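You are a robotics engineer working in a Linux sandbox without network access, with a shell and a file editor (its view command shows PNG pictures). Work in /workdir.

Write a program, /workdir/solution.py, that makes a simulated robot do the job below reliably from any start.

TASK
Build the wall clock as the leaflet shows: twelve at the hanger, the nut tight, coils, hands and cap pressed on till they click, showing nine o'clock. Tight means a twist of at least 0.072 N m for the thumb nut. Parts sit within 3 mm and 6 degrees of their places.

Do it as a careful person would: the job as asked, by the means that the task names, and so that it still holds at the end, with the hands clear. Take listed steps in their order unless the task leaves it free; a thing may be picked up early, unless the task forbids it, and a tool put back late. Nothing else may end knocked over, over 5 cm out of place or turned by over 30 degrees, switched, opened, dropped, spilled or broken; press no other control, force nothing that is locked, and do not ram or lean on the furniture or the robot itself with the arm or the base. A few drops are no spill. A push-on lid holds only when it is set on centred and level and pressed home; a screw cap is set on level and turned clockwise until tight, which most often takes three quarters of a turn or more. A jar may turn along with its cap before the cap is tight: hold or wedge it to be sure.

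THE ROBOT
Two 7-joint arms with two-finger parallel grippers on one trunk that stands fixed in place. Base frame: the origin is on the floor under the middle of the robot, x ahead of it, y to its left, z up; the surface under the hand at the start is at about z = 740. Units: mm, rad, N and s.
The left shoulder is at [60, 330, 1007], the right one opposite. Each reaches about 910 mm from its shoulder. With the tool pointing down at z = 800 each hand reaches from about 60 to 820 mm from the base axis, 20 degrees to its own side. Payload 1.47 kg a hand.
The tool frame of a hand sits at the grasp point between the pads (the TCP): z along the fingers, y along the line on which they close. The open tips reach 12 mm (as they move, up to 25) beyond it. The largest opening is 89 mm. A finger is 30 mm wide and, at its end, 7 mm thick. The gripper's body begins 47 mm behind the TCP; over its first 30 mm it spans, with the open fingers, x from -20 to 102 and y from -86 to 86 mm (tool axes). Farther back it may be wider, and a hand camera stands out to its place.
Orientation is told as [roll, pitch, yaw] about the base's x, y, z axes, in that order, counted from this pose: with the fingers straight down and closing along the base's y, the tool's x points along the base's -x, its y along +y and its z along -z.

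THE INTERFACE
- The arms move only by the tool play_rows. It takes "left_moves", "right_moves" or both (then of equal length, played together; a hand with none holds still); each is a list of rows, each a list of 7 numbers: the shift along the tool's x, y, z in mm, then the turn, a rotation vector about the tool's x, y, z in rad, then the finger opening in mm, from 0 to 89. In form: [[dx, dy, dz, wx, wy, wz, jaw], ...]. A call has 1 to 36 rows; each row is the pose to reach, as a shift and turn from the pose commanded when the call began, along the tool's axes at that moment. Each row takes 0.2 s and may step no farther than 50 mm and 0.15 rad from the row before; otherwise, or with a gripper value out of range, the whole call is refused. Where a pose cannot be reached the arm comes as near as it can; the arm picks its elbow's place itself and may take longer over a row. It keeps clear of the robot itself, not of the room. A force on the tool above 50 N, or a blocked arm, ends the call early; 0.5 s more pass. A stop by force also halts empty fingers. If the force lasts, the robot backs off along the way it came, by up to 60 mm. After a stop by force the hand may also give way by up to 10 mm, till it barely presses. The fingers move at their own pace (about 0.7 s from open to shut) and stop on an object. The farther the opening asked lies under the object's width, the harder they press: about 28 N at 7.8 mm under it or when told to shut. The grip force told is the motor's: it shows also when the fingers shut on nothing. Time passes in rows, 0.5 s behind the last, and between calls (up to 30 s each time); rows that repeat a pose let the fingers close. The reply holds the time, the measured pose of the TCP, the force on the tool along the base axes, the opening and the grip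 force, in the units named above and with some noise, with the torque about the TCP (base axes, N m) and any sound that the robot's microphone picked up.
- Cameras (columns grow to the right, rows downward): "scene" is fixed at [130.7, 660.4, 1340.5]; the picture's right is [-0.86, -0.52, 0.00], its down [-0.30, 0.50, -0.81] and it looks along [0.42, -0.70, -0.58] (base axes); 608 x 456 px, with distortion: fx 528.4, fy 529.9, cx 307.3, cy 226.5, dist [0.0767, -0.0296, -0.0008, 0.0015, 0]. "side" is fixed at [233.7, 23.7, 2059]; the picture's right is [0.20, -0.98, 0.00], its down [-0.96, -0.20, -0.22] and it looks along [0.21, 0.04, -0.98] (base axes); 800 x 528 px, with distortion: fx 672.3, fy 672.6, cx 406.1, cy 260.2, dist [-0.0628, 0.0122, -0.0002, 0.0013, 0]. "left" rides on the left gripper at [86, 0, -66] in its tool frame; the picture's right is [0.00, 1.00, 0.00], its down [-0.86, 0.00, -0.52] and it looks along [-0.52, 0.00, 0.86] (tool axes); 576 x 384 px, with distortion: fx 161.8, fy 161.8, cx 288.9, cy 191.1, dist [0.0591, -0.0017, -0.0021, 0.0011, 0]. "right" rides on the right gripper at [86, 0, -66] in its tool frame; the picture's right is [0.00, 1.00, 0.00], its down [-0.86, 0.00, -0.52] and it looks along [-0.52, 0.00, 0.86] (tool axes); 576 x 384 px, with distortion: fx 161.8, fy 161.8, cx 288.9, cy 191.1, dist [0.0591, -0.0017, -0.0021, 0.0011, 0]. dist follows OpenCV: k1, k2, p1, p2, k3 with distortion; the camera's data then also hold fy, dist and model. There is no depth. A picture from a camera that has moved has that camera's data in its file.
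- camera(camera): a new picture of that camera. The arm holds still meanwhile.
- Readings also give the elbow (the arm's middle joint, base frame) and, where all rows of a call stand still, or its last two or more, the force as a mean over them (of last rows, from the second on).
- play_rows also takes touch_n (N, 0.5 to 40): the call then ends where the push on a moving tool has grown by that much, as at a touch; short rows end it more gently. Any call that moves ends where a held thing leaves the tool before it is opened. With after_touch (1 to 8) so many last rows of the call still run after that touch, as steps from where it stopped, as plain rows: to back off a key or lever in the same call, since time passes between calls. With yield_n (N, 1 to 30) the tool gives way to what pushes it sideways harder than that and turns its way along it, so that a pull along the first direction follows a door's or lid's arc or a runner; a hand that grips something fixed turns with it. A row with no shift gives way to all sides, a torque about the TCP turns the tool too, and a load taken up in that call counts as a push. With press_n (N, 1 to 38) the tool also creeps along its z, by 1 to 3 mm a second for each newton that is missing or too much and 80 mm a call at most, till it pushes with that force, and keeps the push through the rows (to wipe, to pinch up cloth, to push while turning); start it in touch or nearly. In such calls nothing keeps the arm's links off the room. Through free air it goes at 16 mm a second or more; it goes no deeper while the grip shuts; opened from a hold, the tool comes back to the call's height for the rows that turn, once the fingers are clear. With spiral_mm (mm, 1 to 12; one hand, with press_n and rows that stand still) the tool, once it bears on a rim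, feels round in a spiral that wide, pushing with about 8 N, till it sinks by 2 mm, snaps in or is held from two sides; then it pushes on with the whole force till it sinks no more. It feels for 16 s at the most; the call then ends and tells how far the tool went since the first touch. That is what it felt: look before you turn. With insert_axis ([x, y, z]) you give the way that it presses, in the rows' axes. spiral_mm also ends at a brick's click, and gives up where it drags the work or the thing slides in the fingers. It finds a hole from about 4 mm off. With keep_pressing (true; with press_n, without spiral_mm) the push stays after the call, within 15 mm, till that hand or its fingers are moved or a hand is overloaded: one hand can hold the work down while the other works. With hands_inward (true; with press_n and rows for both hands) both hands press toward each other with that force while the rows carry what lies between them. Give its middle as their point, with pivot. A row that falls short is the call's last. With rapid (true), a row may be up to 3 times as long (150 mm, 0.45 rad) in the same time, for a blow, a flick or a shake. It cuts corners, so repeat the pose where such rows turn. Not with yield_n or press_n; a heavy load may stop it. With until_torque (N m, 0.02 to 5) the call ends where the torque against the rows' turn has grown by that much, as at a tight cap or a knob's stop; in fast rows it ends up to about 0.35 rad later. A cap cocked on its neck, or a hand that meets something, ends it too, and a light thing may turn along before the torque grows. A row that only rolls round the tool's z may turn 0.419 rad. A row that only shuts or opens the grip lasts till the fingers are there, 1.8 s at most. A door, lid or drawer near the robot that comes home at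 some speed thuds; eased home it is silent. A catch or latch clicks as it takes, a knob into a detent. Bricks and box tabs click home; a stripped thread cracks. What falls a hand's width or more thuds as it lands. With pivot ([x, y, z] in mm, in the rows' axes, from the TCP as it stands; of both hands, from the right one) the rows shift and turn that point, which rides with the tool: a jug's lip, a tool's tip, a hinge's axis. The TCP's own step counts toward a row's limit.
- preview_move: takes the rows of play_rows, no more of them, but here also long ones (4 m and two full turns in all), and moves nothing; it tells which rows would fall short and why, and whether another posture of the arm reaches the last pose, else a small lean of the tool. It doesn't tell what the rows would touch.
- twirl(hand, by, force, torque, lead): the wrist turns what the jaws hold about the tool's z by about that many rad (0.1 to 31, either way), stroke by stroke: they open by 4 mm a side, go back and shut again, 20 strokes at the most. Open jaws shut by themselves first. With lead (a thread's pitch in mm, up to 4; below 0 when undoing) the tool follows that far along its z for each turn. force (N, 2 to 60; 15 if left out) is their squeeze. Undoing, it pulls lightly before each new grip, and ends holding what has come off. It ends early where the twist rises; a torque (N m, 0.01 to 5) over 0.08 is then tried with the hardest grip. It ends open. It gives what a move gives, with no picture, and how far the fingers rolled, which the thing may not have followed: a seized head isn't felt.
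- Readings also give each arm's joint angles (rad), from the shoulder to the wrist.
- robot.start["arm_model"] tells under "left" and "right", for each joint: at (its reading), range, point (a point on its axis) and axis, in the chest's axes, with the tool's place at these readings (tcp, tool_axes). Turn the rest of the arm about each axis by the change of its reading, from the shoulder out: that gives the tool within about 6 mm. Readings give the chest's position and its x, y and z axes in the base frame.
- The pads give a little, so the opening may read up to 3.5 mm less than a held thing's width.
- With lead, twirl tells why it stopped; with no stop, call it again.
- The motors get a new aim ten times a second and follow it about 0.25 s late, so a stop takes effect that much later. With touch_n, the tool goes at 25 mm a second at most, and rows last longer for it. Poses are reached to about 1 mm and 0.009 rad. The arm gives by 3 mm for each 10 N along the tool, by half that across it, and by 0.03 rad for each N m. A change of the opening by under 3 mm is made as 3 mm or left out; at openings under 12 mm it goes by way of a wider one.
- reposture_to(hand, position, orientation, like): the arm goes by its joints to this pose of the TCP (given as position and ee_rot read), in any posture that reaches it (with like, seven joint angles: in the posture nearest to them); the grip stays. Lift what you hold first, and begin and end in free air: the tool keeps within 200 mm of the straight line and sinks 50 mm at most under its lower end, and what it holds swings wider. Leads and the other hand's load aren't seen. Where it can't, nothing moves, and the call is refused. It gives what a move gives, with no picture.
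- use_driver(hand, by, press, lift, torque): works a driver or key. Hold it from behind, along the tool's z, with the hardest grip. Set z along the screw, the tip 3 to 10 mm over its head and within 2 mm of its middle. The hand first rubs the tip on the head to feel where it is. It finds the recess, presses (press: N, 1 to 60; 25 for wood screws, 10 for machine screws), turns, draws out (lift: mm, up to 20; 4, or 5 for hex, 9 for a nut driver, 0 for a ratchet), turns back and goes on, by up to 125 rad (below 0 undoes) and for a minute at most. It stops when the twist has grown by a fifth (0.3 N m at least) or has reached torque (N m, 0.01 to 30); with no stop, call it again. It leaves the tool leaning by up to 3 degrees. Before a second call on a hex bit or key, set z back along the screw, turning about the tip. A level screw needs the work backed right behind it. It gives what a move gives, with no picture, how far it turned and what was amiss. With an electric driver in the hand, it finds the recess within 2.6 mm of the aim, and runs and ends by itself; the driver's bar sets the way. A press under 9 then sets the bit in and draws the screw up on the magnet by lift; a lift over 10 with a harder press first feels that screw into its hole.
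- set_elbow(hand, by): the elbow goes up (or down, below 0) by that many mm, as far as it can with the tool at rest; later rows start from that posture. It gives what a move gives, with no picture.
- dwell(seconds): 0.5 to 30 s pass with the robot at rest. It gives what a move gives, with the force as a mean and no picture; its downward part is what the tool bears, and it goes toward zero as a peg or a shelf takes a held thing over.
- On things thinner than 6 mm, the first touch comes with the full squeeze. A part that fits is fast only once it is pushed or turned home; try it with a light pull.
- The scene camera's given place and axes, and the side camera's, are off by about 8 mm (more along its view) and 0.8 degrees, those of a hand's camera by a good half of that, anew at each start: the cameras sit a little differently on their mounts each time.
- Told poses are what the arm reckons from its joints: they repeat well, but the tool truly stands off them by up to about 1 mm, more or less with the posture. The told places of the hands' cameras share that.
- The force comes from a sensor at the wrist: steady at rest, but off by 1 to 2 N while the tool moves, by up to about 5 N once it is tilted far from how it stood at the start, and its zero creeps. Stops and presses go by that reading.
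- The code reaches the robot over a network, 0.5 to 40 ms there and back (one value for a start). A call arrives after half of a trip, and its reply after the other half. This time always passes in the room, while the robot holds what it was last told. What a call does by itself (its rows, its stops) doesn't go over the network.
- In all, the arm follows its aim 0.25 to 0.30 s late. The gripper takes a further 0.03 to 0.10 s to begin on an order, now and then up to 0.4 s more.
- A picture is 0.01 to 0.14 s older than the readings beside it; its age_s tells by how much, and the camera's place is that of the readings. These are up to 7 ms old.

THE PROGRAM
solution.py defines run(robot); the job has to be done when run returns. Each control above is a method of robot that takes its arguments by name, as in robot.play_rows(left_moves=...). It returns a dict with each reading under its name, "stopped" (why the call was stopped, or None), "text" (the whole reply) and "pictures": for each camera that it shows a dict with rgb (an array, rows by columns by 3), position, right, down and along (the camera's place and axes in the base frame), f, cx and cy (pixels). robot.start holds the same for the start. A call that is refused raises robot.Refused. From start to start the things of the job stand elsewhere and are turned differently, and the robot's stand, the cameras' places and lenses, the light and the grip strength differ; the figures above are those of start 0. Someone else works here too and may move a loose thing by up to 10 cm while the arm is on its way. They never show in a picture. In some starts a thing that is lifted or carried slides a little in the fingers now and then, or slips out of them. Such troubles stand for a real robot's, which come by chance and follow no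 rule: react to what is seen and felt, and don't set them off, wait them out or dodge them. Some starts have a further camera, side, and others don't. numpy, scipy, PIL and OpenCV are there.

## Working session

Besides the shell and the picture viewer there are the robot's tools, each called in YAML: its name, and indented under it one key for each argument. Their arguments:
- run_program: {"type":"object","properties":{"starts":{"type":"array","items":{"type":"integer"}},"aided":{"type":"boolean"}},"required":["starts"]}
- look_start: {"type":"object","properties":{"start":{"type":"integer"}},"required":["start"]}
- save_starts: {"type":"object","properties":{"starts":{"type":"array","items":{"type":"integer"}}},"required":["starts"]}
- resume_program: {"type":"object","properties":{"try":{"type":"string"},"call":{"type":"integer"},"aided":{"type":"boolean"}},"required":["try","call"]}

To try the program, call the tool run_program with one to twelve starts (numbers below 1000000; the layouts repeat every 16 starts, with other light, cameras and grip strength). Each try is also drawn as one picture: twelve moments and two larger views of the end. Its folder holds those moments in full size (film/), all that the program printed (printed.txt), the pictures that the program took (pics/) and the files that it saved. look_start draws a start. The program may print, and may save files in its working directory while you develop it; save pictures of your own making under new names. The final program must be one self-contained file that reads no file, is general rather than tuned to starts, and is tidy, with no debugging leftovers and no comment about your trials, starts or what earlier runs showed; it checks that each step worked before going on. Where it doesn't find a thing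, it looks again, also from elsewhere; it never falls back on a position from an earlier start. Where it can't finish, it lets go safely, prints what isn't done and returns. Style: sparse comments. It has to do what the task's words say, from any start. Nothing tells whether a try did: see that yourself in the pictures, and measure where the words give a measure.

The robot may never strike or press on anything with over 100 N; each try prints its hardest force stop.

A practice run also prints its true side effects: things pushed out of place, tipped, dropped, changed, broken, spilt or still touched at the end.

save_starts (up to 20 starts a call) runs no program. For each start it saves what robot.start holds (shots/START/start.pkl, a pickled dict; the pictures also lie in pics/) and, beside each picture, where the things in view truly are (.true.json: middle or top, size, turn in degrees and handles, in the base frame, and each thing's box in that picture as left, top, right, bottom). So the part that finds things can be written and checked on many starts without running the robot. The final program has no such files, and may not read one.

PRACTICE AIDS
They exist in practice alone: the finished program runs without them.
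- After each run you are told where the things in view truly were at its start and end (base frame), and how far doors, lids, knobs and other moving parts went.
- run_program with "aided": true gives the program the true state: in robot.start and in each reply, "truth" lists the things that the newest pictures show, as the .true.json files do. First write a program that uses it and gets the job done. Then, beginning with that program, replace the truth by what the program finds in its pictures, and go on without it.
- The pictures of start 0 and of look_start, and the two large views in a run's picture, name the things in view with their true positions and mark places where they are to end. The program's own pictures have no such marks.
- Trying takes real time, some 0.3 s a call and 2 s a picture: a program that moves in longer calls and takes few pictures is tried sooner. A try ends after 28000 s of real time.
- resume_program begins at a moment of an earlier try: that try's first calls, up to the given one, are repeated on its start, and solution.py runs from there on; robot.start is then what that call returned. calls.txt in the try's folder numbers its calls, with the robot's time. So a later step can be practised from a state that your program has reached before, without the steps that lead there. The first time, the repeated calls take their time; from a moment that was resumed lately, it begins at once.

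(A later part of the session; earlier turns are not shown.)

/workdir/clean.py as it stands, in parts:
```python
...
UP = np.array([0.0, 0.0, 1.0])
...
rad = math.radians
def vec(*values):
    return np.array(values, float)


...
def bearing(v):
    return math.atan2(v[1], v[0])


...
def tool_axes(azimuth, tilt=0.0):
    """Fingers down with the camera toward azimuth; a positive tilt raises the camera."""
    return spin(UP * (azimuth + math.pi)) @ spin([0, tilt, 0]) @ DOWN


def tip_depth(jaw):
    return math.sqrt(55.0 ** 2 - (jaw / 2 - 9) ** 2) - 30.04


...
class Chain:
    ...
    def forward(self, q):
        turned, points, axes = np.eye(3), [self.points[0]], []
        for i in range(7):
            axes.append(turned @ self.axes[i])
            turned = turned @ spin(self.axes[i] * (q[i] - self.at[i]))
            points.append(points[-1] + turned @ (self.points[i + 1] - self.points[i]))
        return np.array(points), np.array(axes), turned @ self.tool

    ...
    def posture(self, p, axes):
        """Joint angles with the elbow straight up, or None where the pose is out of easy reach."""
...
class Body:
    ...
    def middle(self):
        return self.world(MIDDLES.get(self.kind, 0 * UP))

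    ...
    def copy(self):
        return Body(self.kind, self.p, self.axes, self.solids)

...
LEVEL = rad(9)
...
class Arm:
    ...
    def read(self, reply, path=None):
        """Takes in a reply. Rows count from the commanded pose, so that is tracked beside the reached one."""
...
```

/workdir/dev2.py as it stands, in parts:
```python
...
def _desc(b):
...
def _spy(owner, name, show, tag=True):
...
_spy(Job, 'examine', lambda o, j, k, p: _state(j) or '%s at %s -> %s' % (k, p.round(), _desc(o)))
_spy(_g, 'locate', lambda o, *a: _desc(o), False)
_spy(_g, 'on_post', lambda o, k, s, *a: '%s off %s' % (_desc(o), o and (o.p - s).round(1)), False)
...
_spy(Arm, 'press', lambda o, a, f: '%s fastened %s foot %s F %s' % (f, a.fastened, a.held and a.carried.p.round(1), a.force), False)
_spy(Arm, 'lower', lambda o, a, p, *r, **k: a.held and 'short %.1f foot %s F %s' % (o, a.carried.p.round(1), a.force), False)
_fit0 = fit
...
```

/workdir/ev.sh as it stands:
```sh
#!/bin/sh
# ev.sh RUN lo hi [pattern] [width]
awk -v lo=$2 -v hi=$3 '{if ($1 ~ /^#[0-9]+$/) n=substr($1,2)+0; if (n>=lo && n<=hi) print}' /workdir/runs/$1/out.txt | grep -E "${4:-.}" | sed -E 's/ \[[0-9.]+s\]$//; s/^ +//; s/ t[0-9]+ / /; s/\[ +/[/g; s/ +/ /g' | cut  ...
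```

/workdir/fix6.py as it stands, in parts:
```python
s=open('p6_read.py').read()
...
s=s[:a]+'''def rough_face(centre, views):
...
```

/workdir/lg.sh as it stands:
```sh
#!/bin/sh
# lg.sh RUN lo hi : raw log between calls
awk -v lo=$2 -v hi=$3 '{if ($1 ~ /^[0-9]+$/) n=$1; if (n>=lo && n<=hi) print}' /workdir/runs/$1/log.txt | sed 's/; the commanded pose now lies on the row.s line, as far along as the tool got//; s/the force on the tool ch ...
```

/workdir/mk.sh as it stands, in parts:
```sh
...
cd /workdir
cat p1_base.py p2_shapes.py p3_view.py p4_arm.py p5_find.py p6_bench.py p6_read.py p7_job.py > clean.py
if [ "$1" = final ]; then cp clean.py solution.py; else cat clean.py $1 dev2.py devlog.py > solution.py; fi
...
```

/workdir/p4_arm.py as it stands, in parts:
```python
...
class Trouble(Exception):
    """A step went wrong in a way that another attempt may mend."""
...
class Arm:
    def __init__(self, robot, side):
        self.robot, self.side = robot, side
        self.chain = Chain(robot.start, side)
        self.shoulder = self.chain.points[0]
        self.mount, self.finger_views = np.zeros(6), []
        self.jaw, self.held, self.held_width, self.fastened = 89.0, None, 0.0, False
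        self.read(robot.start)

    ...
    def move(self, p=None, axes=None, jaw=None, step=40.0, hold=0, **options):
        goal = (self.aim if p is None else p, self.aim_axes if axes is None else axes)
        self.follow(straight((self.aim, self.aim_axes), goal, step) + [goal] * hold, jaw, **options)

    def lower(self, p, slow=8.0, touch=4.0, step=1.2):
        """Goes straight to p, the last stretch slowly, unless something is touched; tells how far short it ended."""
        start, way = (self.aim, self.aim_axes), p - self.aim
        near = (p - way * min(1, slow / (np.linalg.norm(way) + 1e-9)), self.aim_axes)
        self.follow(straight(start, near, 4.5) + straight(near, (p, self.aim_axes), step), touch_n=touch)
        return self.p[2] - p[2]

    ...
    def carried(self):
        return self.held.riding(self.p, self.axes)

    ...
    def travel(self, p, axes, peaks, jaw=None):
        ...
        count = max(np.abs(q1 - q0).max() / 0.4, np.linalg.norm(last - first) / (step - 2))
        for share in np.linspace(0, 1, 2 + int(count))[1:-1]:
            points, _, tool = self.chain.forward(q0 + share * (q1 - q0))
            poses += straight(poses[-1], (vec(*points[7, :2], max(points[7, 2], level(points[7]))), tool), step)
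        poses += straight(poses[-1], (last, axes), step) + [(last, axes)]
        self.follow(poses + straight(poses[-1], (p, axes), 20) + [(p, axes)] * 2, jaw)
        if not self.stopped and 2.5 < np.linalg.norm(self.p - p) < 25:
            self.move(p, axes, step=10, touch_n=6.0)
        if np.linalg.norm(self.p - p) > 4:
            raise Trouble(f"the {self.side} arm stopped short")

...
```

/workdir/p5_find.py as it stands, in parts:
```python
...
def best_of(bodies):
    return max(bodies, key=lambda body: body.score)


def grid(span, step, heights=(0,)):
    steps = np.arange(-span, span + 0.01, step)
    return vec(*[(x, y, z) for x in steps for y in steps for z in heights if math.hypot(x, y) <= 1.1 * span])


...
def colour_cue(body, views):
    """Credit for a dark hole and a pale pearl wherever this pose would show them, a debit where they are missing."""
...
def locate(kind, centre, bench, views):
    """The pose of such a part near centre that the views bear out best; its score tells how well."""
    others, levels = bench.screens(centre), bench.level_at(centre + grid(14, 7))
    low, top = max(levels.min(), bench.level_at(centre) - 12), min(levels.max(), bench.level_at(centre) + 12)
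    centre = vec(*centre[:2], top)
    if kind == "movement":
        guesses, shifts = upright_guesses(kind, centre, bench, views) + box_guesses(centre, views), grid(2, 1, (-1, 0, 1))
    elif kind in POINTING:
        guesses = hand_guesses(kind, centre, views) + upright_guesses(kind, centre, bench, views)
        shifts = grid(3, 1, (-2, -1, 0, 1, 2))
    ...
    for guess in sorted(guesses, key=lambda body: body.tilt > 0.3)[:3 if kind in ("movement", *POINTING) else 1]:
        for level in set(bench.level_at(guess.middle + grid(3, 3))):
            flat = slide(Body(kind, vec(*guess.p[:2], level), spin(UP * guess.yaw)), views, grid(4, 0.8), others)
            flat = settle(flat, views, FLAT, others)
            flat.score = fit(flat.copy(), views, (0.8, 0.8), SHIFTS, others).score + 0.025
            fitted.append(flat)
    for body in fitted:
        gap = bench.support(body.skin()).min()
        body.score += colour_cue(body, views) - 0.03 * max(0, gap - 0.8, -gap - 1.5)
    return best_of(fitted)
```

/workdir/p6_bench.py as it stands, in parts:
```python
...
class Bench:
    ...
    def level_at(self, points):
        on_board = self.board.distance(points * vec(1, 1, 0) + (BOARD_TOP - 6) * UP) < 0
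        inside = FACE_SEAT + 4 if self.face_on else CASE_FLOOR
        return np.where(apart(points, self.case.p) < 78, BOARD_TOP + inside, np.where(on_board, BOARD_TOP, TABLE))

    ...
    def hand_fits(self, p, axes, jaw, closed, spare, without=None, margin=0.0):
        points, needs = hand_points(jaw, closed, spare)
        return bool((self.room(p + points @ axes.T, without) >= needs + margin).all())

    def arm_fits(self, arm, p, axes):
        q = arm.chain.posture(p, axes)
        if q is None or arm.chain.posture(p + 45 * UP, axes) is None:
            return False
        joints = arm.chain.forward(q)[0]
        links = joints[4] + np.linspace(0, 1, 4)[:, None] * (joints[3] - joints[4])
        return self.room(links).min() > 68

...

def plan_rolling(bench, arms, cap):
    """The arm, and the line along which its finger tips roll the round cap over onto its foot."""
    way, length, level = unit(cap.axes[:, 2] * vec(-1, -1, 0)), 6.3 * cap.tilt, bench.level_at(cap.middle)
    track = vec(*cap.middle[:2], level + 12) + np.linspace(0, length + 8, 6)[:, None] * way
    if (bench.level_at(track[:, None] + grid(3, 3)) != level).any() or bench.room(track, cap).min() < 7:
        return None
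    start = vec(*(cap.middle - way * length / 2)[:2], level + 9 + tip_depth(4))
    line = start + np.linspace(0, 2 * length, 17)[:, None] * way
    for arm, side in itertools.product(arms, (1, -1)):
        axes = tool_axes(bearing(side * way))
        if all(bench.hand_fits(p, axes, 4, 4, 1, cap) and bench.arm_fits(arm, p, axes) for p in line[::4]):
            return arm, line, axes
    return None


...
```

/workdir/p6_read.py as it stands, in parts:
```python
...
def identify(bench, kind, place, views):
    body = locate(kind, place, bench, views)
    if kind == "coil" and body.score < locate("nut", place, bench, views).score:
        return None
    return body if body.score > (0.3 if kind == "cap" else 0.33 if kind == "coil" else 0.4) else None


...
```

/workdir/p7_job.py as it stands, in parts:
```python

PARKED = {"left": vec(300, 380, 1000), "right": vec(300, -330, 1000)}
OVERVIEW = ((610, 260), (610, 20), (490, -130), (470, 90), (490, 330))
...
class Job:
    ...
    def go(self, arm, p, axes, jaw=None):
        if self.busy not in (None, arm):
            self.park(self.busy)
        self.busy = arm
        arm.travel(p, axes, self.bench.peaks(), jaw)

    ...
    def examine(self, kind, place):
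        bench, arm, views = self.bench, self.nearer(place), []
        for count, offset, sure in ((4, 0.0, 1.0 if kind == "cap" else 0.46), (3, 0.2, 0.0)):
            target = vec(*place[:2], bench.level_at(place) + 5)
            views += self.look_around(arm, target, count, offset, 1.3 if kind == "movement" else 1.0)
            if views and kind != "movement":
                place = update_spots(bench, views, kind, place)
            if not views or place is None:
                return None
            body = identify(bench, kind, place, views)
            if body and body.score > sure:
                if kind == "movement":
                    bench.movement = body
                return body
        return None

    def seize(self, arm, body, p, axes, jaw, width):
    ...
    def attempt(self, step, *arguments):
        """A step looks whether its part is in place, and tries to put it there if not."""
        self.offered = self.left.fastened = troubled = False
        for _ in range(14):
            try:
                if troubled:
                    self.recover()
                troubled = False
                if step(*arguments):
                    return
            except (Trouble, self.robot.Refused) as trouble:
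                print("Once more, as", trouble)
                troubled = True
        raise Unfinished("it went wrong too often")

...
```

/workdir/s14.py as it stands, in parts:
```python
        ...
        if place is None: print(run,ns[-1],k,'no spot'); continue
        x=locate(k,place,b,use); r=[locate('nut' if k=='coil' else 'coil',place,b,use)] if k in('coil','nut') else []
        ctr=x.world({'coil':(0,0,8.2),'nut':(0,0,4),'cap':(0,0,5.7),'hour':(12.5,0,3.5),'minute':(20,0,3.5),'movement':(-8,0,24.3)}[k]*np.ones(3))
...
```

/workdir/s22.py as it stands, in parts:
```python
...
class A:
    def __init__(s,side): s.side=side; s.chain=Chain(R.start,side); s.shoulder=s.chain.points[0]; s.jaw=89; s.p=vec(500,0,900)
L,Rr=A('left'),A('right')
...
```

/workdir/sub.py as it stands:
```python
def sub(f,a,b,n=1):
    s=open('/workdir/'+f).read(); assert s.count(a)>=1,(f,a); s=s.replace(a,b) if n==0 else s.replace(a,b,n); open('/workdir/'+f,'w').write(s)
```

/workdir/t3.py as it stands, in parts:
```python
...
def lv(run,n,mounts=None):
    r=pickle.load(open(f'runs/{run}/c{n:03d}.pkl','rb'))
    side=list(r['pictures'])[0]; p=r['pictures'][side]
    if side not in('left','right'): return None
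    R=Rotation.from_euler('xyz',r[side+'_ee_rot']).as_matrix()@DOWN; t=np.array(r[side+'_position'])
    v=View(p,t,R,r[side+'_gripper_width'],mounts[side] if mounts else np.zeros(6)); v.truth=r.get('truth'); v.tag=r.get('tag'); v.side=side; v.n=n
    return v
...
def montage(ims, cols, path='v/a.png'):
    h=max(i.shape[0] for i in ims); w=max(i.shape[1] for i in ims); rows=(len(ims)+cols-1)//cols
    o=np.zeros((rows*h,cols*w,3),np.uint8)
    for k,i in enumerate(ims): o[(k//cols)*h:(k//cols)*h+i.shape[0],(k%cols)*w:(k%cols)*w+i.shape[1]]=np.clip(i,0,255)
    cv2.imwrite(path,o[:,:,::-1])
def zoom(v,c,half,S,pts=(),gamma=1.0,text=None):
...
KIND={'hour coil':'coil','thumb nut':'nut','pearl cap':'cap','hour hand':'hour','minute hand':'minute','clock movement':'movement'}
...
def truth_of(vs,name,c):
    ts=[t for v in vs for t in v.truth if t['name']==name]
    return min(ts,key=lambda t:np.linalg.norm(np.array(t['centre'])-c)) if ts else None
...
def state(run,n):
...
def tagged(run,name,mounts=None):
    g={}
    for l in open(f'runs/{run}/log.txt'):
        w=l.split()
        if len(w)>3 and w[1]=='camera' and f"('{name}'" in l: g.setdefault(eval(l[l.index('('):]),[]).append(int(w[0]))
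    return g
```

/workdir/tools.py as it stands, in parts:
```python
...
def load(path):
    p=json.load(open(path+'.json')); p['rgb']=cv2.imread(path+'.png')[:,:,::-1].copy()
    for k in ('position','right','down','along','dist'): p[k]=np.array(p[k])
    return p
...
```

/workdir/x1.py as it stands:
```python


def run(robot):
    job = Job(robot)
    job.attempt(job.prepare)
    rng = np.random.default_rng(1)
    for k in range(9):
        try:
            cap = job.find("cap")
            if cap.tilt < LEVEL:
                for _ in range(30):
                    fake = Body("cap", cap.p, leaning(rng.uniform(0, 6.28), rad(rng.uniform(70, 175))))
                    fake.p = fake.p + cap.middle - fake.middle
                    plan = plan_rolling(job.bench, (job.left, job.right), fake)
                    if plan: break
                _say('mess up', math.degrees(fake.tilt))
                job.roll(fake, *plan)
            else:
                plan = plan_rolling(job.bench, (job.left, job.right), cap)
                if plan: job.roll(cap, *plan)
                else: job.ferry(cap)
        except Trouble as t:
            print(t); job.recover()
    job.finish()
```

run_program:
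  starts: [11,6]
  aided: true

```text
start 11: the program ran to its end; ended at 580 s after 216 calls; force stops 0; side effects: none; picture: runs/021_start11/film.png
truly, at the start (base frame, mm): clock movement middle [754.0, -119.0, 776.0], turned 29.0 degrees; pink clock face middle [643.0, 235.0, 768.0], turned -140.0 degrees; hour coil middle [473.0, -2.0, 748.0], turned -100.0 degrees; hour coil middle [541.0, -106.0, 760.0], turned -50.0 degrees; hour coil middle [593.0, -85.0, 760.0], turned -90.0 degrees; hour coil middle [593.0, -145.0, 760.0], turned -90.0 degrees; thumb nut middle [561.0, -216.0, 756.0], turned 151.0 degrees; hour hand middle [655.0, -127.0, 755.0], turned 68.0 degrees; minute hand middle [617.0, -190.0, 755.0], turned 110.0 degrees; pearl cap middle [470.0, -195.0, 746.0], turned 88.0 degrees; clock case middle [621.0, 40.0, 769.0], turned -90.0 degrees; green work board middle [643.0, 40.0, 757.0], turned -90.0 degrees
truly, at the end (base frame, mm): clock movement middle [754.0, -119.0, 776.0], turned 29.0 degrees; pink clock face middle [643.0, 235.0, 768.0], turned -140.0 degrees; hour coil middle [473.0, -2.0, 748.0], turned -100.0 degrees; hour coil middle [541.0, -106.0, 760.0], turned -50.0 degrees; hour coil middle [593.0, -85.0, 760.0], turned -90.0 degrees; hour coil middle [593.0, -145.0, 760.0], turned -90.0 degrees; thumb nut middle [561.0, -216.0, 756.0], turned 151.0 degrees; hour hand middle [655.0, -127.0, 755.0], turned 68.0 degrees; minute hand middle [617.0, -190.0, 755.0], turned 110.0 degrees; pearl cap middle [464.0, -213.0, 746.0], turned 40.0 degrees
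#171 the left arm stopped short
#193 the left arm stopped short
#213 the left arm stopped short

start 6: the program ran to its end; ended at 689 s after 239 calls; force stops 0; side effects: none; picture: runs/021_start6/film.png
truly, at the start (base frame, mm): clock movement middle [717.0, -24.0, 776.0], turned 174.0 degrees; pink clock face middle [643.0, 335.0, 768.0], turned -140.0 degrees; hour coil middle [478.0, 85.0, 748.0], turned 75.0 degrees; hour coil middle [517.0, -16.0, 760.0], turned 160.0 degrees; hour coil middle [563.0, 20.0, 760.0], turned 180.0 degrees; hour coil middle [593.0, -45.0, 760.0], turned -90.0 degrees; thumb nut middle [593.0, -105.0, 756.0], turned -90.0 degrees; hour hand middle [660.0, -23.0, 755.0], turned -98.0 degrees; minute hand middle [636.0, -101.0, 755.0], turned -149.0 degrees; pearl cap middle [552.0, -164.0, 746.0], turned -73.0 degrees; clock case middle [621.0, 140.0, 769.0], turned -90.0 degrees; green work board middle [643.0, 140.0, 757.0], turned -90.0 degrees
truly, at the end (base frame, mm): clock movement middle [717.0, -24.0, 776.0], turned 174.0 degrees; pink clock face middle [643.0, 335.0, 768.0], turned -140.0 degrees; hour coil middle [478.0, 85.0, 748.0], turned 75.0 degrees; hour coil middle [517.0, -16.0, 760.0], turned 160.0 degrees; hour coil middle [563.0, 20.0, 760.0], turned 180.0 degrees; hour coil middle [593.0, -45.0, 760.0], turned -90.0 degrees; thumb nut middle [593.0, -105.0, 756.0], turned -90.0 degrees; hour hand middle [660.0, -23.0, 755.0], turned -98.0 degrees; minute hand middle [636.0, -101.0, 755.0], turned -149.0 degrees; pearl cap middle [523.0, -226.0, 746.0], turned 41.0 degrees
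```

```bash
cd /workdir && for r in 021_start11 021_start6; do ./ev.sh $r 40 1000 'examine|roll|mess|plan_ferry|plan_laying|stopped' 175 | sed 's/ sc 0.00.*//; s/examine cap at//'; done; ./lg.sh 021_start11 168 172 600 | grep -v '>>>'
```

```text
#69  [470. -194. 740.] -> cap p[469.7 -195.4 752. ] yaw -59.1 tilt 165 sc 0.50 | err [0.5 0.8 0.5] T155
#72 roll left [474.9 -186.5 773.5] -> [456.8 -217.9 773.5] stopped None
#86  [461. -210. 740.] -> cap p[462. -212.3 743.4] yaw 13.9 tilt 60 sc 0.38 | err [0.6 1. 0.3] T0
#88 roll left [458.2 -205.7 773.5] -> [464.8 -217.1 773.5] stopped None
#102  [463. -214. 740.] -> cap p[462.3 -219.7 743.4] yaw 0.0 tilt 60 sc 0.41 | err [1.3 0.3 0.2] T0
#104 roll left [470. -219.7 773.5] -> [456.8 -219.7 773.5] stopped None
#118  [460. -220. 740.] -> cap p[449.9 -220.5 743.3] yaw 0.0 tilt 60 sc 0.40 | err [0.8 0.5 0.2] T0
#120 roll left [457.5 -220.5 773.5] -> [444.3 -220.5 773.5] stopped None
#134  [448. -221. 740.] -> cap p[445.7 -223.2 743.3] yaw 19.2 tilt 60 sc 0.38 | err [0.9 1. 0.1] T0
#136 roll left [439.8 -218.3 773.5] -> [449.9 -226.8 773.5] stopped None
#150  [447. -225. 740.] -> cap p[449.5 -221.8 744.4] yaw -5.0 tilt 60 sc 0.42 | err [0.6 0.3 1.3] T67
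#152 roll left [448.2 -229.3 773.5] -> [450.5 -216.4 773.5] stopped None
#170  [450. -220. 740.] -> cap p[467.6 -212.1 751.5] yaw 180.0 tilt 150 sc 0.50 | err [0.7 0.9 0.6] T155
#170 plan_ferry left az -0 lean 70 x_up 0.94 pt [-10. -0. 21.4] jaw 25
the left arm stopped short
#190  [466. -210. 740.] -> cap p[466.3 -212.1 752.3] yaw 180.0 tilt 165 sc 0.53 | err [0.9 0.9 0.8] T155
#190 plan_ferry left az -0 lean 70 x_up 0.94 pt [-10. -0. 21.4] jaw 25
the left arm stopped short
#210  [467. -211. 740.] -> cap p[467.5 -212.3 751.7] yaw 180.0 tilt 150 sc 0.53 | err [0.7 0.7 0.7] T155
#210 plan_ferry left az -0 lean 70 x_up 0.94 pt [-10. -0. 21.4] jaw 25
the left arm stopped short
#56  [553. -163. 740.] -> None
#93  [494. -193. 740.] -> cap p[494.6 -192.2 740. ] yaw -17.8 tilt 0 sc 0.48 | err [-0.4 0.8 -0.3] T0
#93 mess up 169.7986881142232
#95 roll left [485.3 -192.9 773.5] -> [522.6 -190.2 773.5] stopped None
#109  [513. -191. 740.] -> cap p[513.6 -190.5 749.7] yaw 180.0 tilt 135 sc 0.62 | err [-0.4 0.5 -0.3] T132
#112 roll left [524.5 -190.5 773.5] -> [494.8 -190.5 773.5] stopped None
#126  [502. -191. 740.] -> cap p[502.8 -191. 740. ] yaw -18.1 tilt 0 sc 0.49 | err [-0.2 -0. -0.3] T0
#126 mess up 169.6081919494106
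#128 roll left [508.5 -183.7 773.5] -> [485.5 -213. 773.5] stopped None
#142  [491. -206. 740.] -> cap p[493.1 -205.6 751.2] yaw -59.1 tilt 165 sc 0.54 | err [0.4 0.1 -0.3] T155
#145 roll left [487.9 -214.6 773.5] -> [506.1 -183.2 773.5] stopped None
#159  [502. -191. 740.] -> cap p[502.9 -190.1 740. ] yaw 1.2 tilt 0 sc 0.51 | err [-0.1 -0.1 -0.3] T0
#159 mess up 114.44927714212044
#162 roll left [500.5 -184.3 773.5] -> [510. -207.6 773.5] stopped None
#176  [508. -202. 740.] -> cap p[512.5 -214.1 740. ] yaw -38.9 tilt 0 sc 0.52 | err [0.5 -0.1 -0.3] T0
#176 mess up 112.96590931876193
#179 roll left [515.4 -219.5 773.5] -> [503.8 -197.6 773.5] stopped None
#193  [507. -203. 740.] -> cap p[508.7 -208.7 744.8] yaw 13.2 tilt 75 sc 0.48 | err [0. 0.5 0.3] T70
#196 roll left [506. -200.2 773.5] -> [511.1 -215.9 773.5] stopped None
#212  [510. -212. 740.] -> cap p[510.5 -211.1 740. ] yaw -35.7 tilt 0 sc 0.54 | err [-0.5 -0.1 -0.3] T0
#212 mess up 72.89370689052218
#216 roll left [506.7 -212.3 773.5] -> [521.9 -207.4 773.5] stopped None
#234  [518. -209. 740.] -> cap p[531.3 -211.3 750.9] yaw -59.1 tilt 165 sc 0.59 | err [0. -0.1 -0.6] T155
#236 roll right [536.5 -202.4 773.5] -> [518.3 -233.8 773.5] stopped None
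168 camera left ('examine', 'cap', 152)
169 left=(26, [19.34, 7.4, -14.5, -0.4, -0.31, -1.8, 89.0]) -> 460.6 [466.7, -237.9, 790.9] [0.0, -0.433, -1.553] [-0.2, 0.0, -0.4] [-0.03, -0.02, 0.01] 88.4 0.0 []
170 camera left ('examine', 'cap', 152)
171 left=(30, [25.48, -17.61, -8.07, -0.67, 1.26, 1.61, 24.8]) -> 468.5 [429.6, -173.4, 870.5] [0.208, 0.426, -2.316] [-0.4, 0.4, -0.3] [-0.05, -0.08, -0.05] 25.2 0.1 ['left hand out of reach, approached as far as the arm can: row 14 (row 14: the arm would meet the other arm; short by 2.0 mm and 0.07 rad)']
172 left=(4, [16.53, 7.52, -35.64, 0.0, 0.0, 0.0, 24.8]) -> 469.9 [429.4, -173.8, 910.4] [0.209, 0.424, -2.316] [-0.3, 0.4, -0.4] [-0.05, -0.06, -0.04] 25.2 0.0 []
```

```bash
cd /workdir && cat > s28.py <<'EOF'
exec(open('/workdir/t3.py').read())
ims=[]
for a in sys.argv[1:]:
    run,n=a.split(':'); n=int(n); G=tagged(run,'examine')
    key=[k for k,v in G.items() if v[0]-3<=n<=v[-1]+1][-1]; b,m=state(run,G[key][-1]); vs=[lv(run,k,m) for k in G[key]]
    name=[k for k,v in KIND.items() if v==key[1]][0]; t=truth_of(vs,name,vs[0].tcp)
    ims+=[zoom(v,t['centre'],18,5,[],gamma=1.3,text=(v.n,t['tilt'])) for v in vs]+[np.zeros((180,180,3))]*(7-len(vs))
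montage(ims,7)
EOF
python3 s28.py 021_start11:86 021_start11:118 021_start11:150 021_start6:126 021_start6:193
```

```text
(no output)
```

View /workdir/v/a.png

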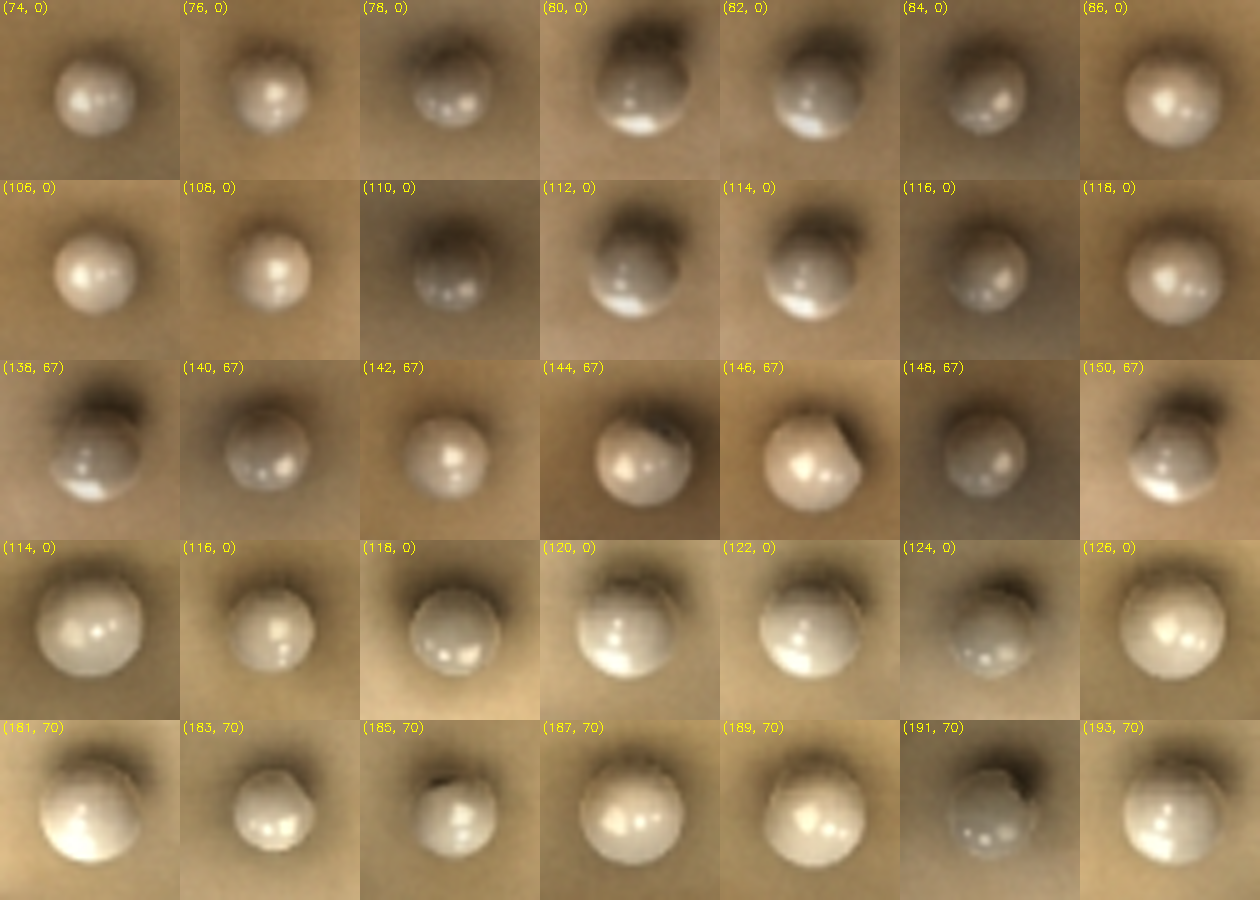

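```bash
cd /workdir && python3 - <<'EOF'
from sub import sub
sub('p5_find.py','''    """The pose of such a part near centre that the views bear out best; its score tells how well."""''','''    """Poses of such a part near centre, the one that the views bear out best first."""''')
sub('p5_find.py','''        body.score += colour_cue(body, views) - 0.03 * max(0, gap - 0.8, -gap - 1.5)
    return best_of(fitted)''','''        body.score += colour_cue(body, views) - 0.03 * max(0, gap - 0.8, -gap - 1.5)
    return sorted(fitted, key=lambda body: -body.score)''')
sub('p6_read.py','''    body = locate(kind, place, bench, views)
    if kind == "coil" and body.score < locate("nut", place, bench, views).score:
        return None
    return body if body.score > (0.3 if kind == "cap" else 0.33 if kind == "coil" else 0.4) else None
''','''    poses = locate(kind, place, bench, views)
    least = max(0.33, locate("nut", place, bench, views)[0].score) if kind == "coil" else 0.3 if kind == "cap" else 0.4
    return poses if poses[0].score > least else []
''')
sub('p7_job.py','''            body = identify(bench, kind, place, views)
            if body and body.score > sure:
                if kind == "movement":
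                    bench.movement = body
                return body
        return None
''','''            poses = identify(bench, kind, place, views)
            if poses and poses[0].score > sure:
                if kind == "movement":
                    bench.movement = poses[0]
                return self.feel_cap(poses) if kind == "cap" and poses[0].tilt < rad(100) else poses[0]
        return None

    def feel_cap(self, poses):
        """A cap that lies aslant looks much like an upright one, but stands higher."""
        plan = plan_feeling(self.bench, (self.left, self.right), poses[0])
        if not plan:
            return poses[0]
        arm, places, axes = plan
        self.go(arm, places[0] + 20 * UP, axes, 4)
        heights = []
        for place in places:
            arm.move(place + 20 * UP, step=10)
            heights.append(arm.lower(place - 2 * UP, 17, 2.5))
            arm.move(place + 20 * UP, step=6)
        height = heights[0] - heights[1]
        if not 9 < height < 15:
            raise Trouble("the cap isn't felt where it was seen")
        return next(pose for pose in poses if (pose.tilt < LEVEL) == (height < 11.9))
''')
sub('p6_bench.py','''def plan_rolling(''','''def plan_feeling(bench, arms, cap):
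    """The arm, and the poses in which its shut finger tips would touch the ground under the cap and beside it."""
    level = bench.level_at(cap.middle)
    under = vec(*cap.middle[:2], level + tip_depth(4))
    for arm, turn, side in itertools.product(arms, (0, 45, -45, 90, -90, 135, -135), (1, -1)):
        axes = tool_axes(bearing(under - arm.shoulder) + rad(turn))
        beside = under + 26 * side * axes[:, 1]
        if (bench.level_at(beside + grid(12, 6)) == level).all() and all(
                bench.hand_fits(p, axes, 4, 4, 2, cap) and bench.arm_fits(arm, p, axes) for p in (under + 10 * UP, beside + 1.5 * UP)):
            return arm, (under, beside), axes
    return None


def plan_rolling(''')
sub('p6_bench.py','''        if q is None or arm.chain.posture(p + 45 * UP, axes) is None:
            return False
''','''        if q is None or arm.chain.posture(p + 45 * UP, axes) is None or any(np.abs(q - bad).max() < 0.35 for bad in arm.balked):
            return False
''')
sub('p4_arm.py','''        if np.linalg.norm(self.p - p) > 4:
''','''        if np.linalg.norm(self.p - p) > 25:
            self.balked.append(q1)
        if np.linalg.norm(self.p - p) > 4:
''')
sub('p4_arm.py','self.mount, self.finger_views = np.zeros(6), []','self.mount, self.finger_views, self.balked = np.zeros(6), [], []')
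sub('p7_job.py','''        self.offered = self.left.fastened = troubled = False
''','''        self.offered = self.left.fastened = troubled = False
        self.left.balked, self.right.balked = [], []
''')
sub('p7_job.py','"right": vec(300, -330, 1000)}','"right": vec(260, -430, 1000)}')
sub('dev2.py',"_spy(_g, 'locate', lambda o, *a: _desc(o), False)","_spy(_g, 'locate', lambda o, *a: _desc(o[0]), False)\n_spy(Job, 'feel_cap', lambda o, j, ps: '%s <- tilt %.0f' % (_desc(o), math.degrees(ps[0].tilt)))")
sub('dev2.py',"lambda o, a, p, *r, **k: a.held and 'short %.1f foot %s F %s' % (o, a.carried.p.round(1), a.force), False)","lambda o, a, p, *r, **k: (a.held or a.width < 6) and 'short %.2f foot %s F %s' % (o, a.held and a.carried.p.round(1), a.force), False)")
sub('s22.py','s.jaw=89;','s.jaw=89; s.balked=[];')
sub('s14.py','x=locate(k,place,b,use); r=[locate(\'nut\' if k==\'coil\' else \'coil\',place,b,use)]','x=locate(k,place,b,use)[0]; r=[locate(\'nut\' if k==\'coil\' else \'coil\',place,b,use)[0]]')
sub('x1.py','rng.uniform(70, 175)','rng.uniform(75, 115)')
EOF
cat > s29.py <<'EOF'
exec(open('/workdir/s22.py').read().split("if __name__")[0])
for p in ((260,-430,1000),(220,-430,1000),(300,380,1000)):
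    a=Rr if p[1]<0 else L; q=a.chain.posture(vec(*p),tool_axes(0)); print(p,q, None if q is None else a.chain.forward(q)[0][[3,4,7]].round())
EOF
python3 s29.py; ./mk.sh x1.py
```

```text
(260, -430, 1000) [-0.46 -0.93  0.    2.66 -0.    1.41 -0.46] [[-121. -239. 1225.]
 [ 192. -396. 1247.]
 [ 260. -430. 1000.]]
(220, -430, 1000) [-0.56 -1.08  0.    2.72 -0.    1.51 -0.56] [[-138. -206. 1191.]
 [ 156. -390. 1247.]
 [ 220. -430. 1000.]]
(300, 380, 1000) [-0.21 -0.84 -0.    2.62  0.    1.36 -0.21] [[-118.  293. 1243.]
 [ 226.  365. 1247.]
 [ 300.  380. 1000.]]
```

run_program:
  starts: [11,5]
  aided: true

```text
start 11: the program ran to its end; ended at 703 s after 259 calls; force stops 0; side effects: none; picture: runs/022_start11/film.png
truly, at the start (base frame, mm): clock movement middle [754.0, -119.0, 776.0], turned 29.0 degrees; pink clock face middle [643.0, 235.0, 768.0], turned -140.0 degrees; hour coil middle [473.0, -2.0, 748.0], turned -100.0 degrees; hour coil middle [541.0, -106.0, 760.0], turned -50.0 degrees; hour coil middle [593.0, -85.0, 760.0], turned -90.0 degrees; hour coil middle [593.0, -145.0, 760.0], turned -90.0 degrees; thumb nut middle [561.0, -216.0, 756.0], turned 151.0 degrees; hour hand middle [655.0, -127.0, 755.0], turned 68.0 degrees; minute hand middle [617.0, -190.0, 755.0], turned 110.0 degrees; pearl cap middle [470.0, -195.0, 746.0], turned 88.0 degrees; clock case middle [621.0, 40.0, 769.0], turned -90.0 degrees; green work board middle [643.0, 40.0, 757.0], turned -90.0 degrees
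truly, at the end (base frame, mm): clock movement middle [754.0, -119.0, 776.0], turned 29.0 degrees; pink clock face middle [643.0, 235.0, 768.0], turned -140.0 degrees; hour coil middle [473.0, -2.0, 748.0], turned -100.0 degrees; hour coil middle [541.0, -106.0, 760.0], turned -50.0 degrees; hour coil middle [593.0, -85.0, 760.0], turned -90.0 degrees; hour coil middle [593.0, -145.0, 760.0], turned -90.0 degrees; thumb nut middle [561.0, -216.0, 756.0], turned 151.0 degrees; hour hand middle [655.0, -127.0, 755.0], turned 68.0 degrees; minute hand middle [617.0, -190.0, 755.0], turned 110.0 degrees; pearl cap middle [451.0, -224.0, 746.0], turned 71.0 degrees

start 5: the program ran to its end; ended at 87 s after 62 calls; force stops 1, the hardest at 51 N; side effects: none; picture: runs/022_start5/film.png
truly, at the start (base frame, mm): clock movement middle [760.0, -33.0, 776.0], turned 41.0 degrees; pink clock face middle [643.0, 335.0, 768.0], turned -140.0 degrees; hour coil middle [470.0, 106.0, 748.0], turned 8.0 degrees; hour coil middle [473.0, -34.0, 748.0], turned 92.0 degrees; hour coil middle [593.0, 15.0, 760.0], turned -90.0 degrees; hour coil middle [561.0, -37.0, 760.0], turned -33.0 degrees; thumb nut middle [593.0, -105.0, 756.0], turned -90.0 degrees; hour hand middle [660.0, -22.0, 755.0], turned -98.0 degrees; minute hand middle [660.0, -93.0, 755.0], turned 50.0 degrees; pearl cap middle [507.0, -99.0, 758.0], turned 28.0 degrees; clock case middle [621.0, 140.0, 769.0], turned -90.0 degrees; green work board middle [643.0, 140.0, 757.0], turned -90.0 degrees
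truly, at the end (base frame, mm): clock movement middle [760.0, -33.0, 776.0], turned 41.0 degrees; pink clock face middle [643.0, 335.0, 768.0], turned -140.0 degrees; hour coil middle [470.0, 106.0, 748.0], turned 8.0 degrees; hour coil middle [473.0, -34.0, 748.0], turned 92.0 degrees; hour coil middle [593.0, 15.0, 760.0], turned -90.0 degrees; hour coil middle [561.0, -37.0, 760.0], turned -33.0 degrees; thumb nut middle [593.0, -105.0, 756.0], turned -90.0 degrees; hour hand middle [660.0, -22.0, 755.0], turned -98.0 degrees; minute hand middle [660.0, -93.0, 755.0], turned 50.0 degrees; pearl cap middle [507.0, -99.0, 758.0], turned 28.0 degrees
#10 Once more, as the right arm stopped short
#14 Once more, as the right arm stopped short
#18 Once more, as the right arm stopped short
#22 Once more, as the right arm stopped short
#26 Once more, as the right arm stopped short
#30 Once more, as the right arm stopped short
#34 Once more, as the right arm stopped short
#38 Once more, as the right arm stopped short
#42 Once more, as the right arm stopped short
#46 Once more, as the right arm stopped short
#50 Once more, as the right arm stopped short
#54 Once more, as the right arm stopped short
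#58 Once more, as the right arm stopped short
#62 Once more, as the right arm stopped short
#62 Traceback (most recent call last):
  File "solution.py", line 1870, in run
    try: _run0(robot)
         ~~~~~^^^^^^^
  File "solution.py", line 1770, in run
    job.attempt(job.prepare)
    ~~~~~~~~~~~^^^^^^^^^^^^^
  File "solution.py", line 1739, in attempt
    raise Unfinished("it went wrong too often")
<run_path>.Unfinished: it went wrong too often
```

```bash
cd /workdir && ./lg.sh 022_start5 0 15 520 | grep -v '>>>'; ./ev.sh 022_start11 40 1000 'feel|lower|roll|mess|plan_ferry|plan_laying|stopped' 175 | sed 's/ sc 0.00.*//; s/examine cap at//'
```

```text
1 reposture_to hand=right position=[260.0, -430.0, 1000.0] orientation=[0.0, 0.0, 3.14] -> 3.0 [266.7, -426.4, 1012.0] [0.035, 0.007, -3.129] [14.4, 15.7, 19.0] [-0.9, 0.38, 0.36] 82.1 0.2 []
2 reposture_to hand=left position=[300.0, 380.0, 1000.0] orientation=[0.0, 0.0, 3.14] -> 6.5 [299.8, 380.8, 999.1] [-0.002, 0.002, -3.142] [0.3, 0.0, 0.1] [0.0, 0.05, 0.0] 88.9 0.0 []
3 left=(17, [277.48, 120.12, 23.88, -0.0, 0.61, -0.0, 89.0]) -> 10.5 [576.7, 260.6, 975.6] [0.005, 0.611, -3.141] [0.8, 0.2, 0.4] [-0.02, 0.12, -0.02] 88.9 0.0 []
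4 camera left ('overview', '', 2)
5 left=(12, [0.12, 240.1, 0.2, 0.0, -0.0, 0.0, 89.0]) -> 13.5 [577.6, 20.5, 975.7] [-0.003, 0.609, -3.14] [0.7, 0.1, 0.4] [-0.01, 0.11, -0.01] 88.9 0.0 []
6 camera left ('overview', '', 2)
7 left=(1, [0.0, 0.0, 0.0, 0.0, 0.0, 0.0, 89.0]) -> 16.2 [577.6, 20.6, 975.8] [-0.003, 0.609, -3.14] [0.7, 0.0, 0.5] [0.01, 0.12, 0.0] 88.9 0.0 []
8 reposture_to hand=left position=[577.47, 20.08, 1025.97] orientation=[-0.0, 0.61, -3.14] -> 17.6 [577.7, 20.2, 1026.0] [0.0, 0.613, -3.142] [0.6, 0.1, 0.3] [-0.01, 0.09, -0.01] 88.9 0.0 []
9 left=(24, [-242.17, -360.0, -137.74, -0.0, -0.61, 0.0, 89.0]) -> 23.1 [299.9, 380.5, 1000.0] [-0.002, 0.001, -3.138] [0.2, 0.0, 0.3] [-0.01, 0.03, 0.0] 88.9 0.1 []
10 right=(16, [233.53, -124.65, 179.39, 0.03, -0.01, 0.01, 89.0]) -> 24.4 [294.3, -422.4, 1011.7] [0.065, 0.026, 3.117] [-1.2, 13.2, 6.5] [-0.57, 0.11, -0.02] 82.8 0.0 ['stops so far: 1, the hardest at 51 N', 'stopped in row 4 (right hand): the force on the tool passed its limit at 51 N (the readings are from after the stop); the commanded pose is now the measured one']
11 reposture_to hand=right position=[260.0, -430.0, 1000.0] orientation=[0.0, 0.0, 3.14] -> 25.3 [264.2, -429.3, 1007.8] [0.028, 0.01, 3.14] [8.3, 4.9, 12.7] [-0.48, 0.21, 0.25] 79.6 0.1 ['stops so far: 1, the hardest at 51 N']
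12 reposture_to hand=left position=[300.0, 380.0, 1000.0] orientation=[0.0, 0.0, 3.14] -> 26.6 [299.9, 380.5, 999.7] [-0.004, 0.0, -3.14] [0.3, 0.1, 0.3] [-0.02, 0.03, 0.01] 88.9 0.0 ['stops so far: 1, the hardest at 51 N']
13 right=(6, [-4.28, 0.49, 7.77, 0.03, -0.01, -0.0, 89.0]) -> 34.1 [262.8, -429.0, 1008.4] [0.021, 0.009, -3.137] [13.1, 11.8, 25.5] [-1.02, 0.32, 0.28] 79.9 0.0 ['stops so far: 1, the hardest at 51 N']
14 right=(1, [-2.88, 0.81, 8.39, 0.02, -0.01, 0.0, 89.0]) touch_n=6.0 -> 35.1 [263.1, -425.4, 1014.0] [0.047, 0.008, 3.142] [-2.8, 17.8, 12.8] [-0.77, 0.04, -0.03] 82.8 0.1 ['stops so far: 1, the hardest at 51 N', "stopped in row 1 (right hand): TOUCH"]
15 reposture_to hand=right position=[260.0, -430.0, 1000.0] orientation=[0.0, 0.0, 3.14] -> 35.9 [263.3, -427.1, 1012.0] [0.037, 0.011, 3.137] [3.1, 13.0, 20.9] [-0.92, 0.07, 0.1] 81.7 0.0 ['stops so far: 1, the hardest at 51 N']
#72 roll left [474.8 -186.5 773.5] -> [456.7 -217.9 773.5] stopped None
#93 lower short 13.49 foot None F [-0.4 0.3 0.1]
#96 lower short 3.29 foot None F [-0.4 0.2 0.6]
#97 feel_cap cap p[464.6 -209.9 740. ] yaw -4.5 tilt 0 sc 0.31 | err [0.6 1.1 -0.3] T0 <- tilt 60
#97 mess up 113.0185478530374
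#99 roll left [458.4 -210.3 773.5] -> [483.2 -208.5 773.5] stopped None
#120 lower short 14.89 foot None F [-0.3 0.4 0.4]
#123 lower short 2.99 foot None F [-0.4 0.4 0.8]
#124 feel_cap cap p[478.7 -207.9 740. ] yaw -22.6 tilt 0 sc 0.27 | err [1.7 1.1 -0.3] T92 <- tilt 90
#124 mess up 112.94597788548977
#126 roll left [482.5 -203.1 773.5] -> [467.2 -222.6 773.5] stopped None
#145 roll left [474.2 -236.4 773.5] -> [465.1 -208.1 773.5] stopped stopped in row 9 (left hand): the force on the tool changed by as much as was asked; the commanded pose now
#167 roll left [474.3 -236.3 773.5] -> [465.1 -208.1 773.5] stopped None
#188 lower short 13.59 foot None F [-0.4 0.2 -0.1]
#191 lower short 3.19 foot None F [-0.4 0.3 0.2]
#192 feel_cap cap p[465.4 -217.7 740. ] yaw 6.2 tilt 0 sc 0.35 | err [0.4 1.3 -0.3] T0 <- tilt 60
#192 mess up 91.93305795890302
#194 roll left [463.5 -213.1 773.5] -> [471.1 -231.8 773.5] stopped None
#213 lower short 13.99 foot None F [-0.1 0.4 -0.1]
#216 lower short 3.29 foot None F [-0.1 0.1 -0.1]
#217 feel_cap cap p[474.1 -236.2 740. ] yaw 0.7 tilt 0 sc 0.41 | err [1.1 0.8 -0.3] T0 <- tilt 60
#217 mess up 91.36796545476645
#219 roll left [476.4 -240.6 773.5] -> [467. -222.9 773.5] stopped None
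#235 roll left [467.5 -222.3 773.5] -> [431.2 -222.3 773.5] stopped None
#252 lower short 13.89 foot None F [0.2 0.3 1.4]
#255 lower short 3.29 foot None F [-0.1 0.1 -0.2]
#256 feel_cap cap p[442. -225.6 740. ] yaw 4.3 tilt 0 sc 0.39 | err [1. 0.4 -0.3] T0 <- tilt 60
#256 mess up 76.10236452972273
#258 roll left [438. -226.9 773.5] -> [453.9 -221.8 773.5] stopped None
```

View /workdir/runs/022_start5/film.png

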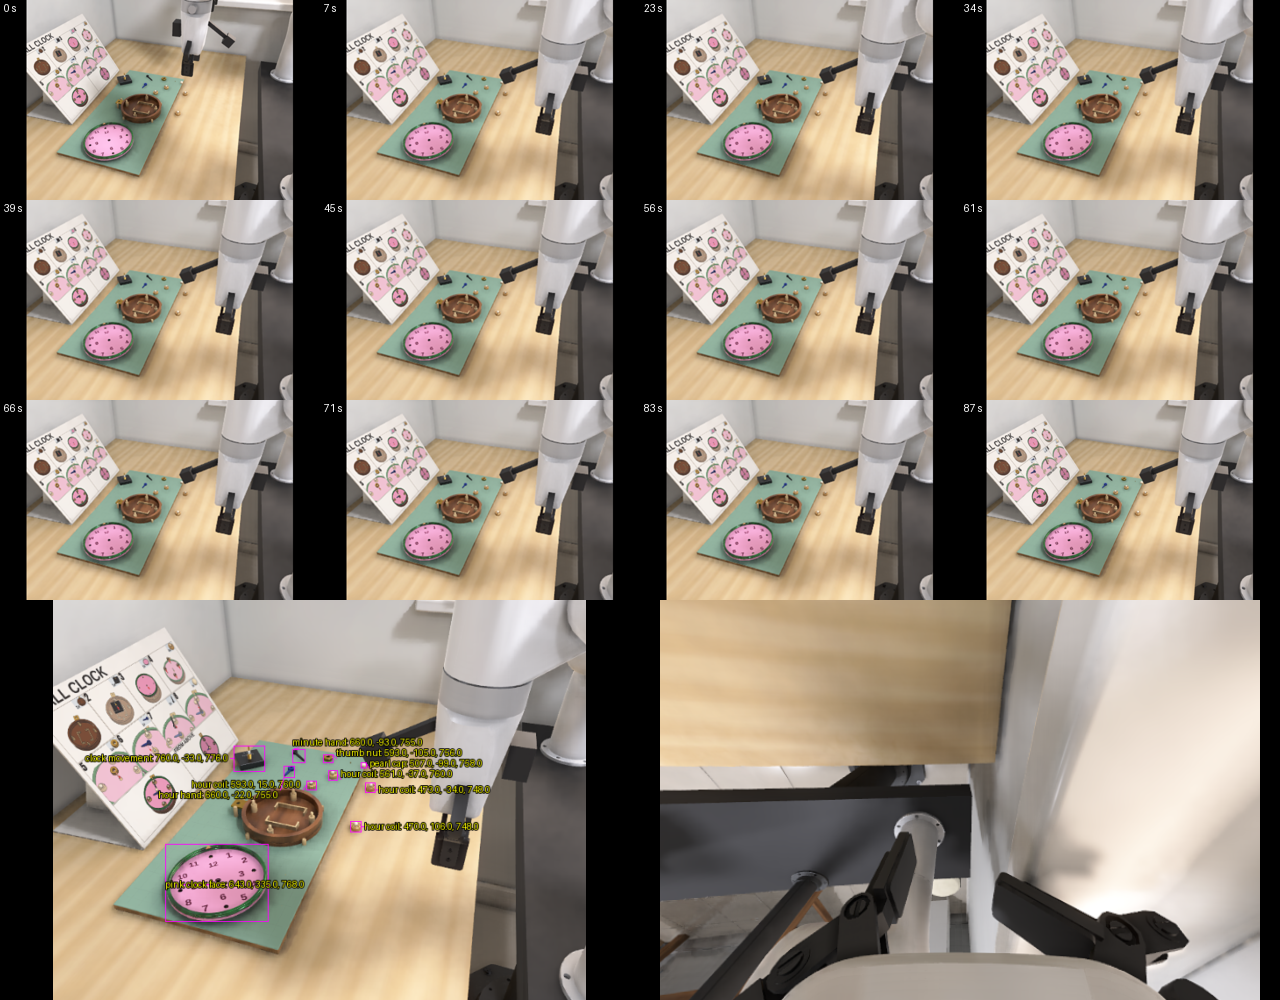

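```bash
cd /workdir && ./ev.sh 022_start11 127 190 'examine|roll' 175; ./lg.sh 022_start11 143 147 330 | grep -v '>>>'; cat > s30.py <<'EOF'
exec(open('/workdir/t3.py').read())
import json
ims=[]
for s in (0,3,9,11):
    d=pickle.load(open(f'shots/{s}/start.pkl','rb'))
    p=d['pictures']['scene']; 
    tr=json.load(open(glob.glob(f'shots/{s}/pics/*scene.true.json')[0]))
    tr=tr if isinstance(tr,list) else tr['things']
    bd=[t for t in tr if 'board' in t['name']][0]; c=np.array(bd.get('centre') or bd.get('middle'))
    x,y=np.meshgrid(np.arange(-450,300,2.),np.arange(-700,600,2.),indexing='ij')
    P=np.stack([x+c[0],y+c[1],740+0*x],-1); A=np.array([p['right'],p['down'],p['along']]).T
    l=(P-p['position'])@A; uv=cv2.projectPoints(l.reshape(-1,3),np.zeros(3),np.zeros(3),np.array([[p['f'],0,p['cx']],[0,p.get('fy',p['f']),p['cy']],[0,0,1.]]),np.array(p.get('dist',np.zeros(5)),float))[0].reshape(*x.shape,2).astype(np.float32)
    im=cv2.remap(np.asarray(p['rgb']),uv[...,0],uv[...,1],1).copy()
    for xx in (-400,-350,-300,-250): im[(xx+450)//2,::4]=(255,0,0)
    ims.append(im[::-1,::-1])
montage(ims,2)
EOF
python3 s30.py
```

```text
#142 examine cap at [471. -218. 740.] -> cap p[470.9 -226. 750.7] yaw 30.9 tilt 135 sc 0.51 | err [1.1 0.2 0.7] T131
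#145 roll left [474.2 -236.4 773.5] -> [465.1 -208.1 773.5] stopped stopped in row 9 (left hand): the force on the tool changed by as much as was asked; the commanded pose now
#163 examine cap at [467. -215. 740.] -> cap p[470.9 -225.9 750.6] yaw 30.9 tilt 135 sc 0.52 | err [0.1 0.3 0.6] T131
#167 roll left [474.3 -236.3 773.5] -> [465.1 -208.1 773.5] stopped None
143 left=(23, [-6.97, -1.37, -55.74, -0.36, 0.05, -2.71, 4.0]) -> 373.6 [483.6, -223.6, 844.3] [-0.086, 0.149, -3.021] [-0.2, 0.3, -0.6] [-0.04, -0.06, -0.02] 4.8 0.0 []
144 left=(19, [-19.09, 16.26, 53.91, 0.07, -0.19, -1.76, 4.0]) -> 377.9 [474.4, -236.2, 787.1] [0.0, 0.0, -1.256] [-0.3, 0.1, -0.1] [-0.01, -0.05, 0.0] 4.8 0.0 []
145 left=(31, [29.67, -0.03, -16.07, 0.0, 0.0, 0.0, 4.0]) touch_n=14.0 -> 380.3 [474.3, -237.9, 777.9] [0.0, -0.003, -1.258] [-0.2, 0.0, 0.4] [0.01, 0.0, -0.01] 4.0 0.0 ["stopped in row 9 (left hand): TOUCH"]
146 left=(4, [-0.03, -0.0, -67.01, 0.0, 0.0, 0.0, 4.0]) -> 381.8 [474.6, -237.4, 844.1] [0.002, -0.003, -1.257] [0.1, 0.5, -1.0] [-0.07, 0.02, -0.02] 4.0 0.1 []
147 reposture_to hand=left position=[474.25, -236.62, 895.0] orientation=[0.0, -0.0, -1.26] -> 383.1 [474.3, -237.1, 895.8] [0.002, -0.002, -1.26] [-0.4, 0.2, 0.0] [-0.03, -0.07, -0.01] 4.0 0.1 []
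```

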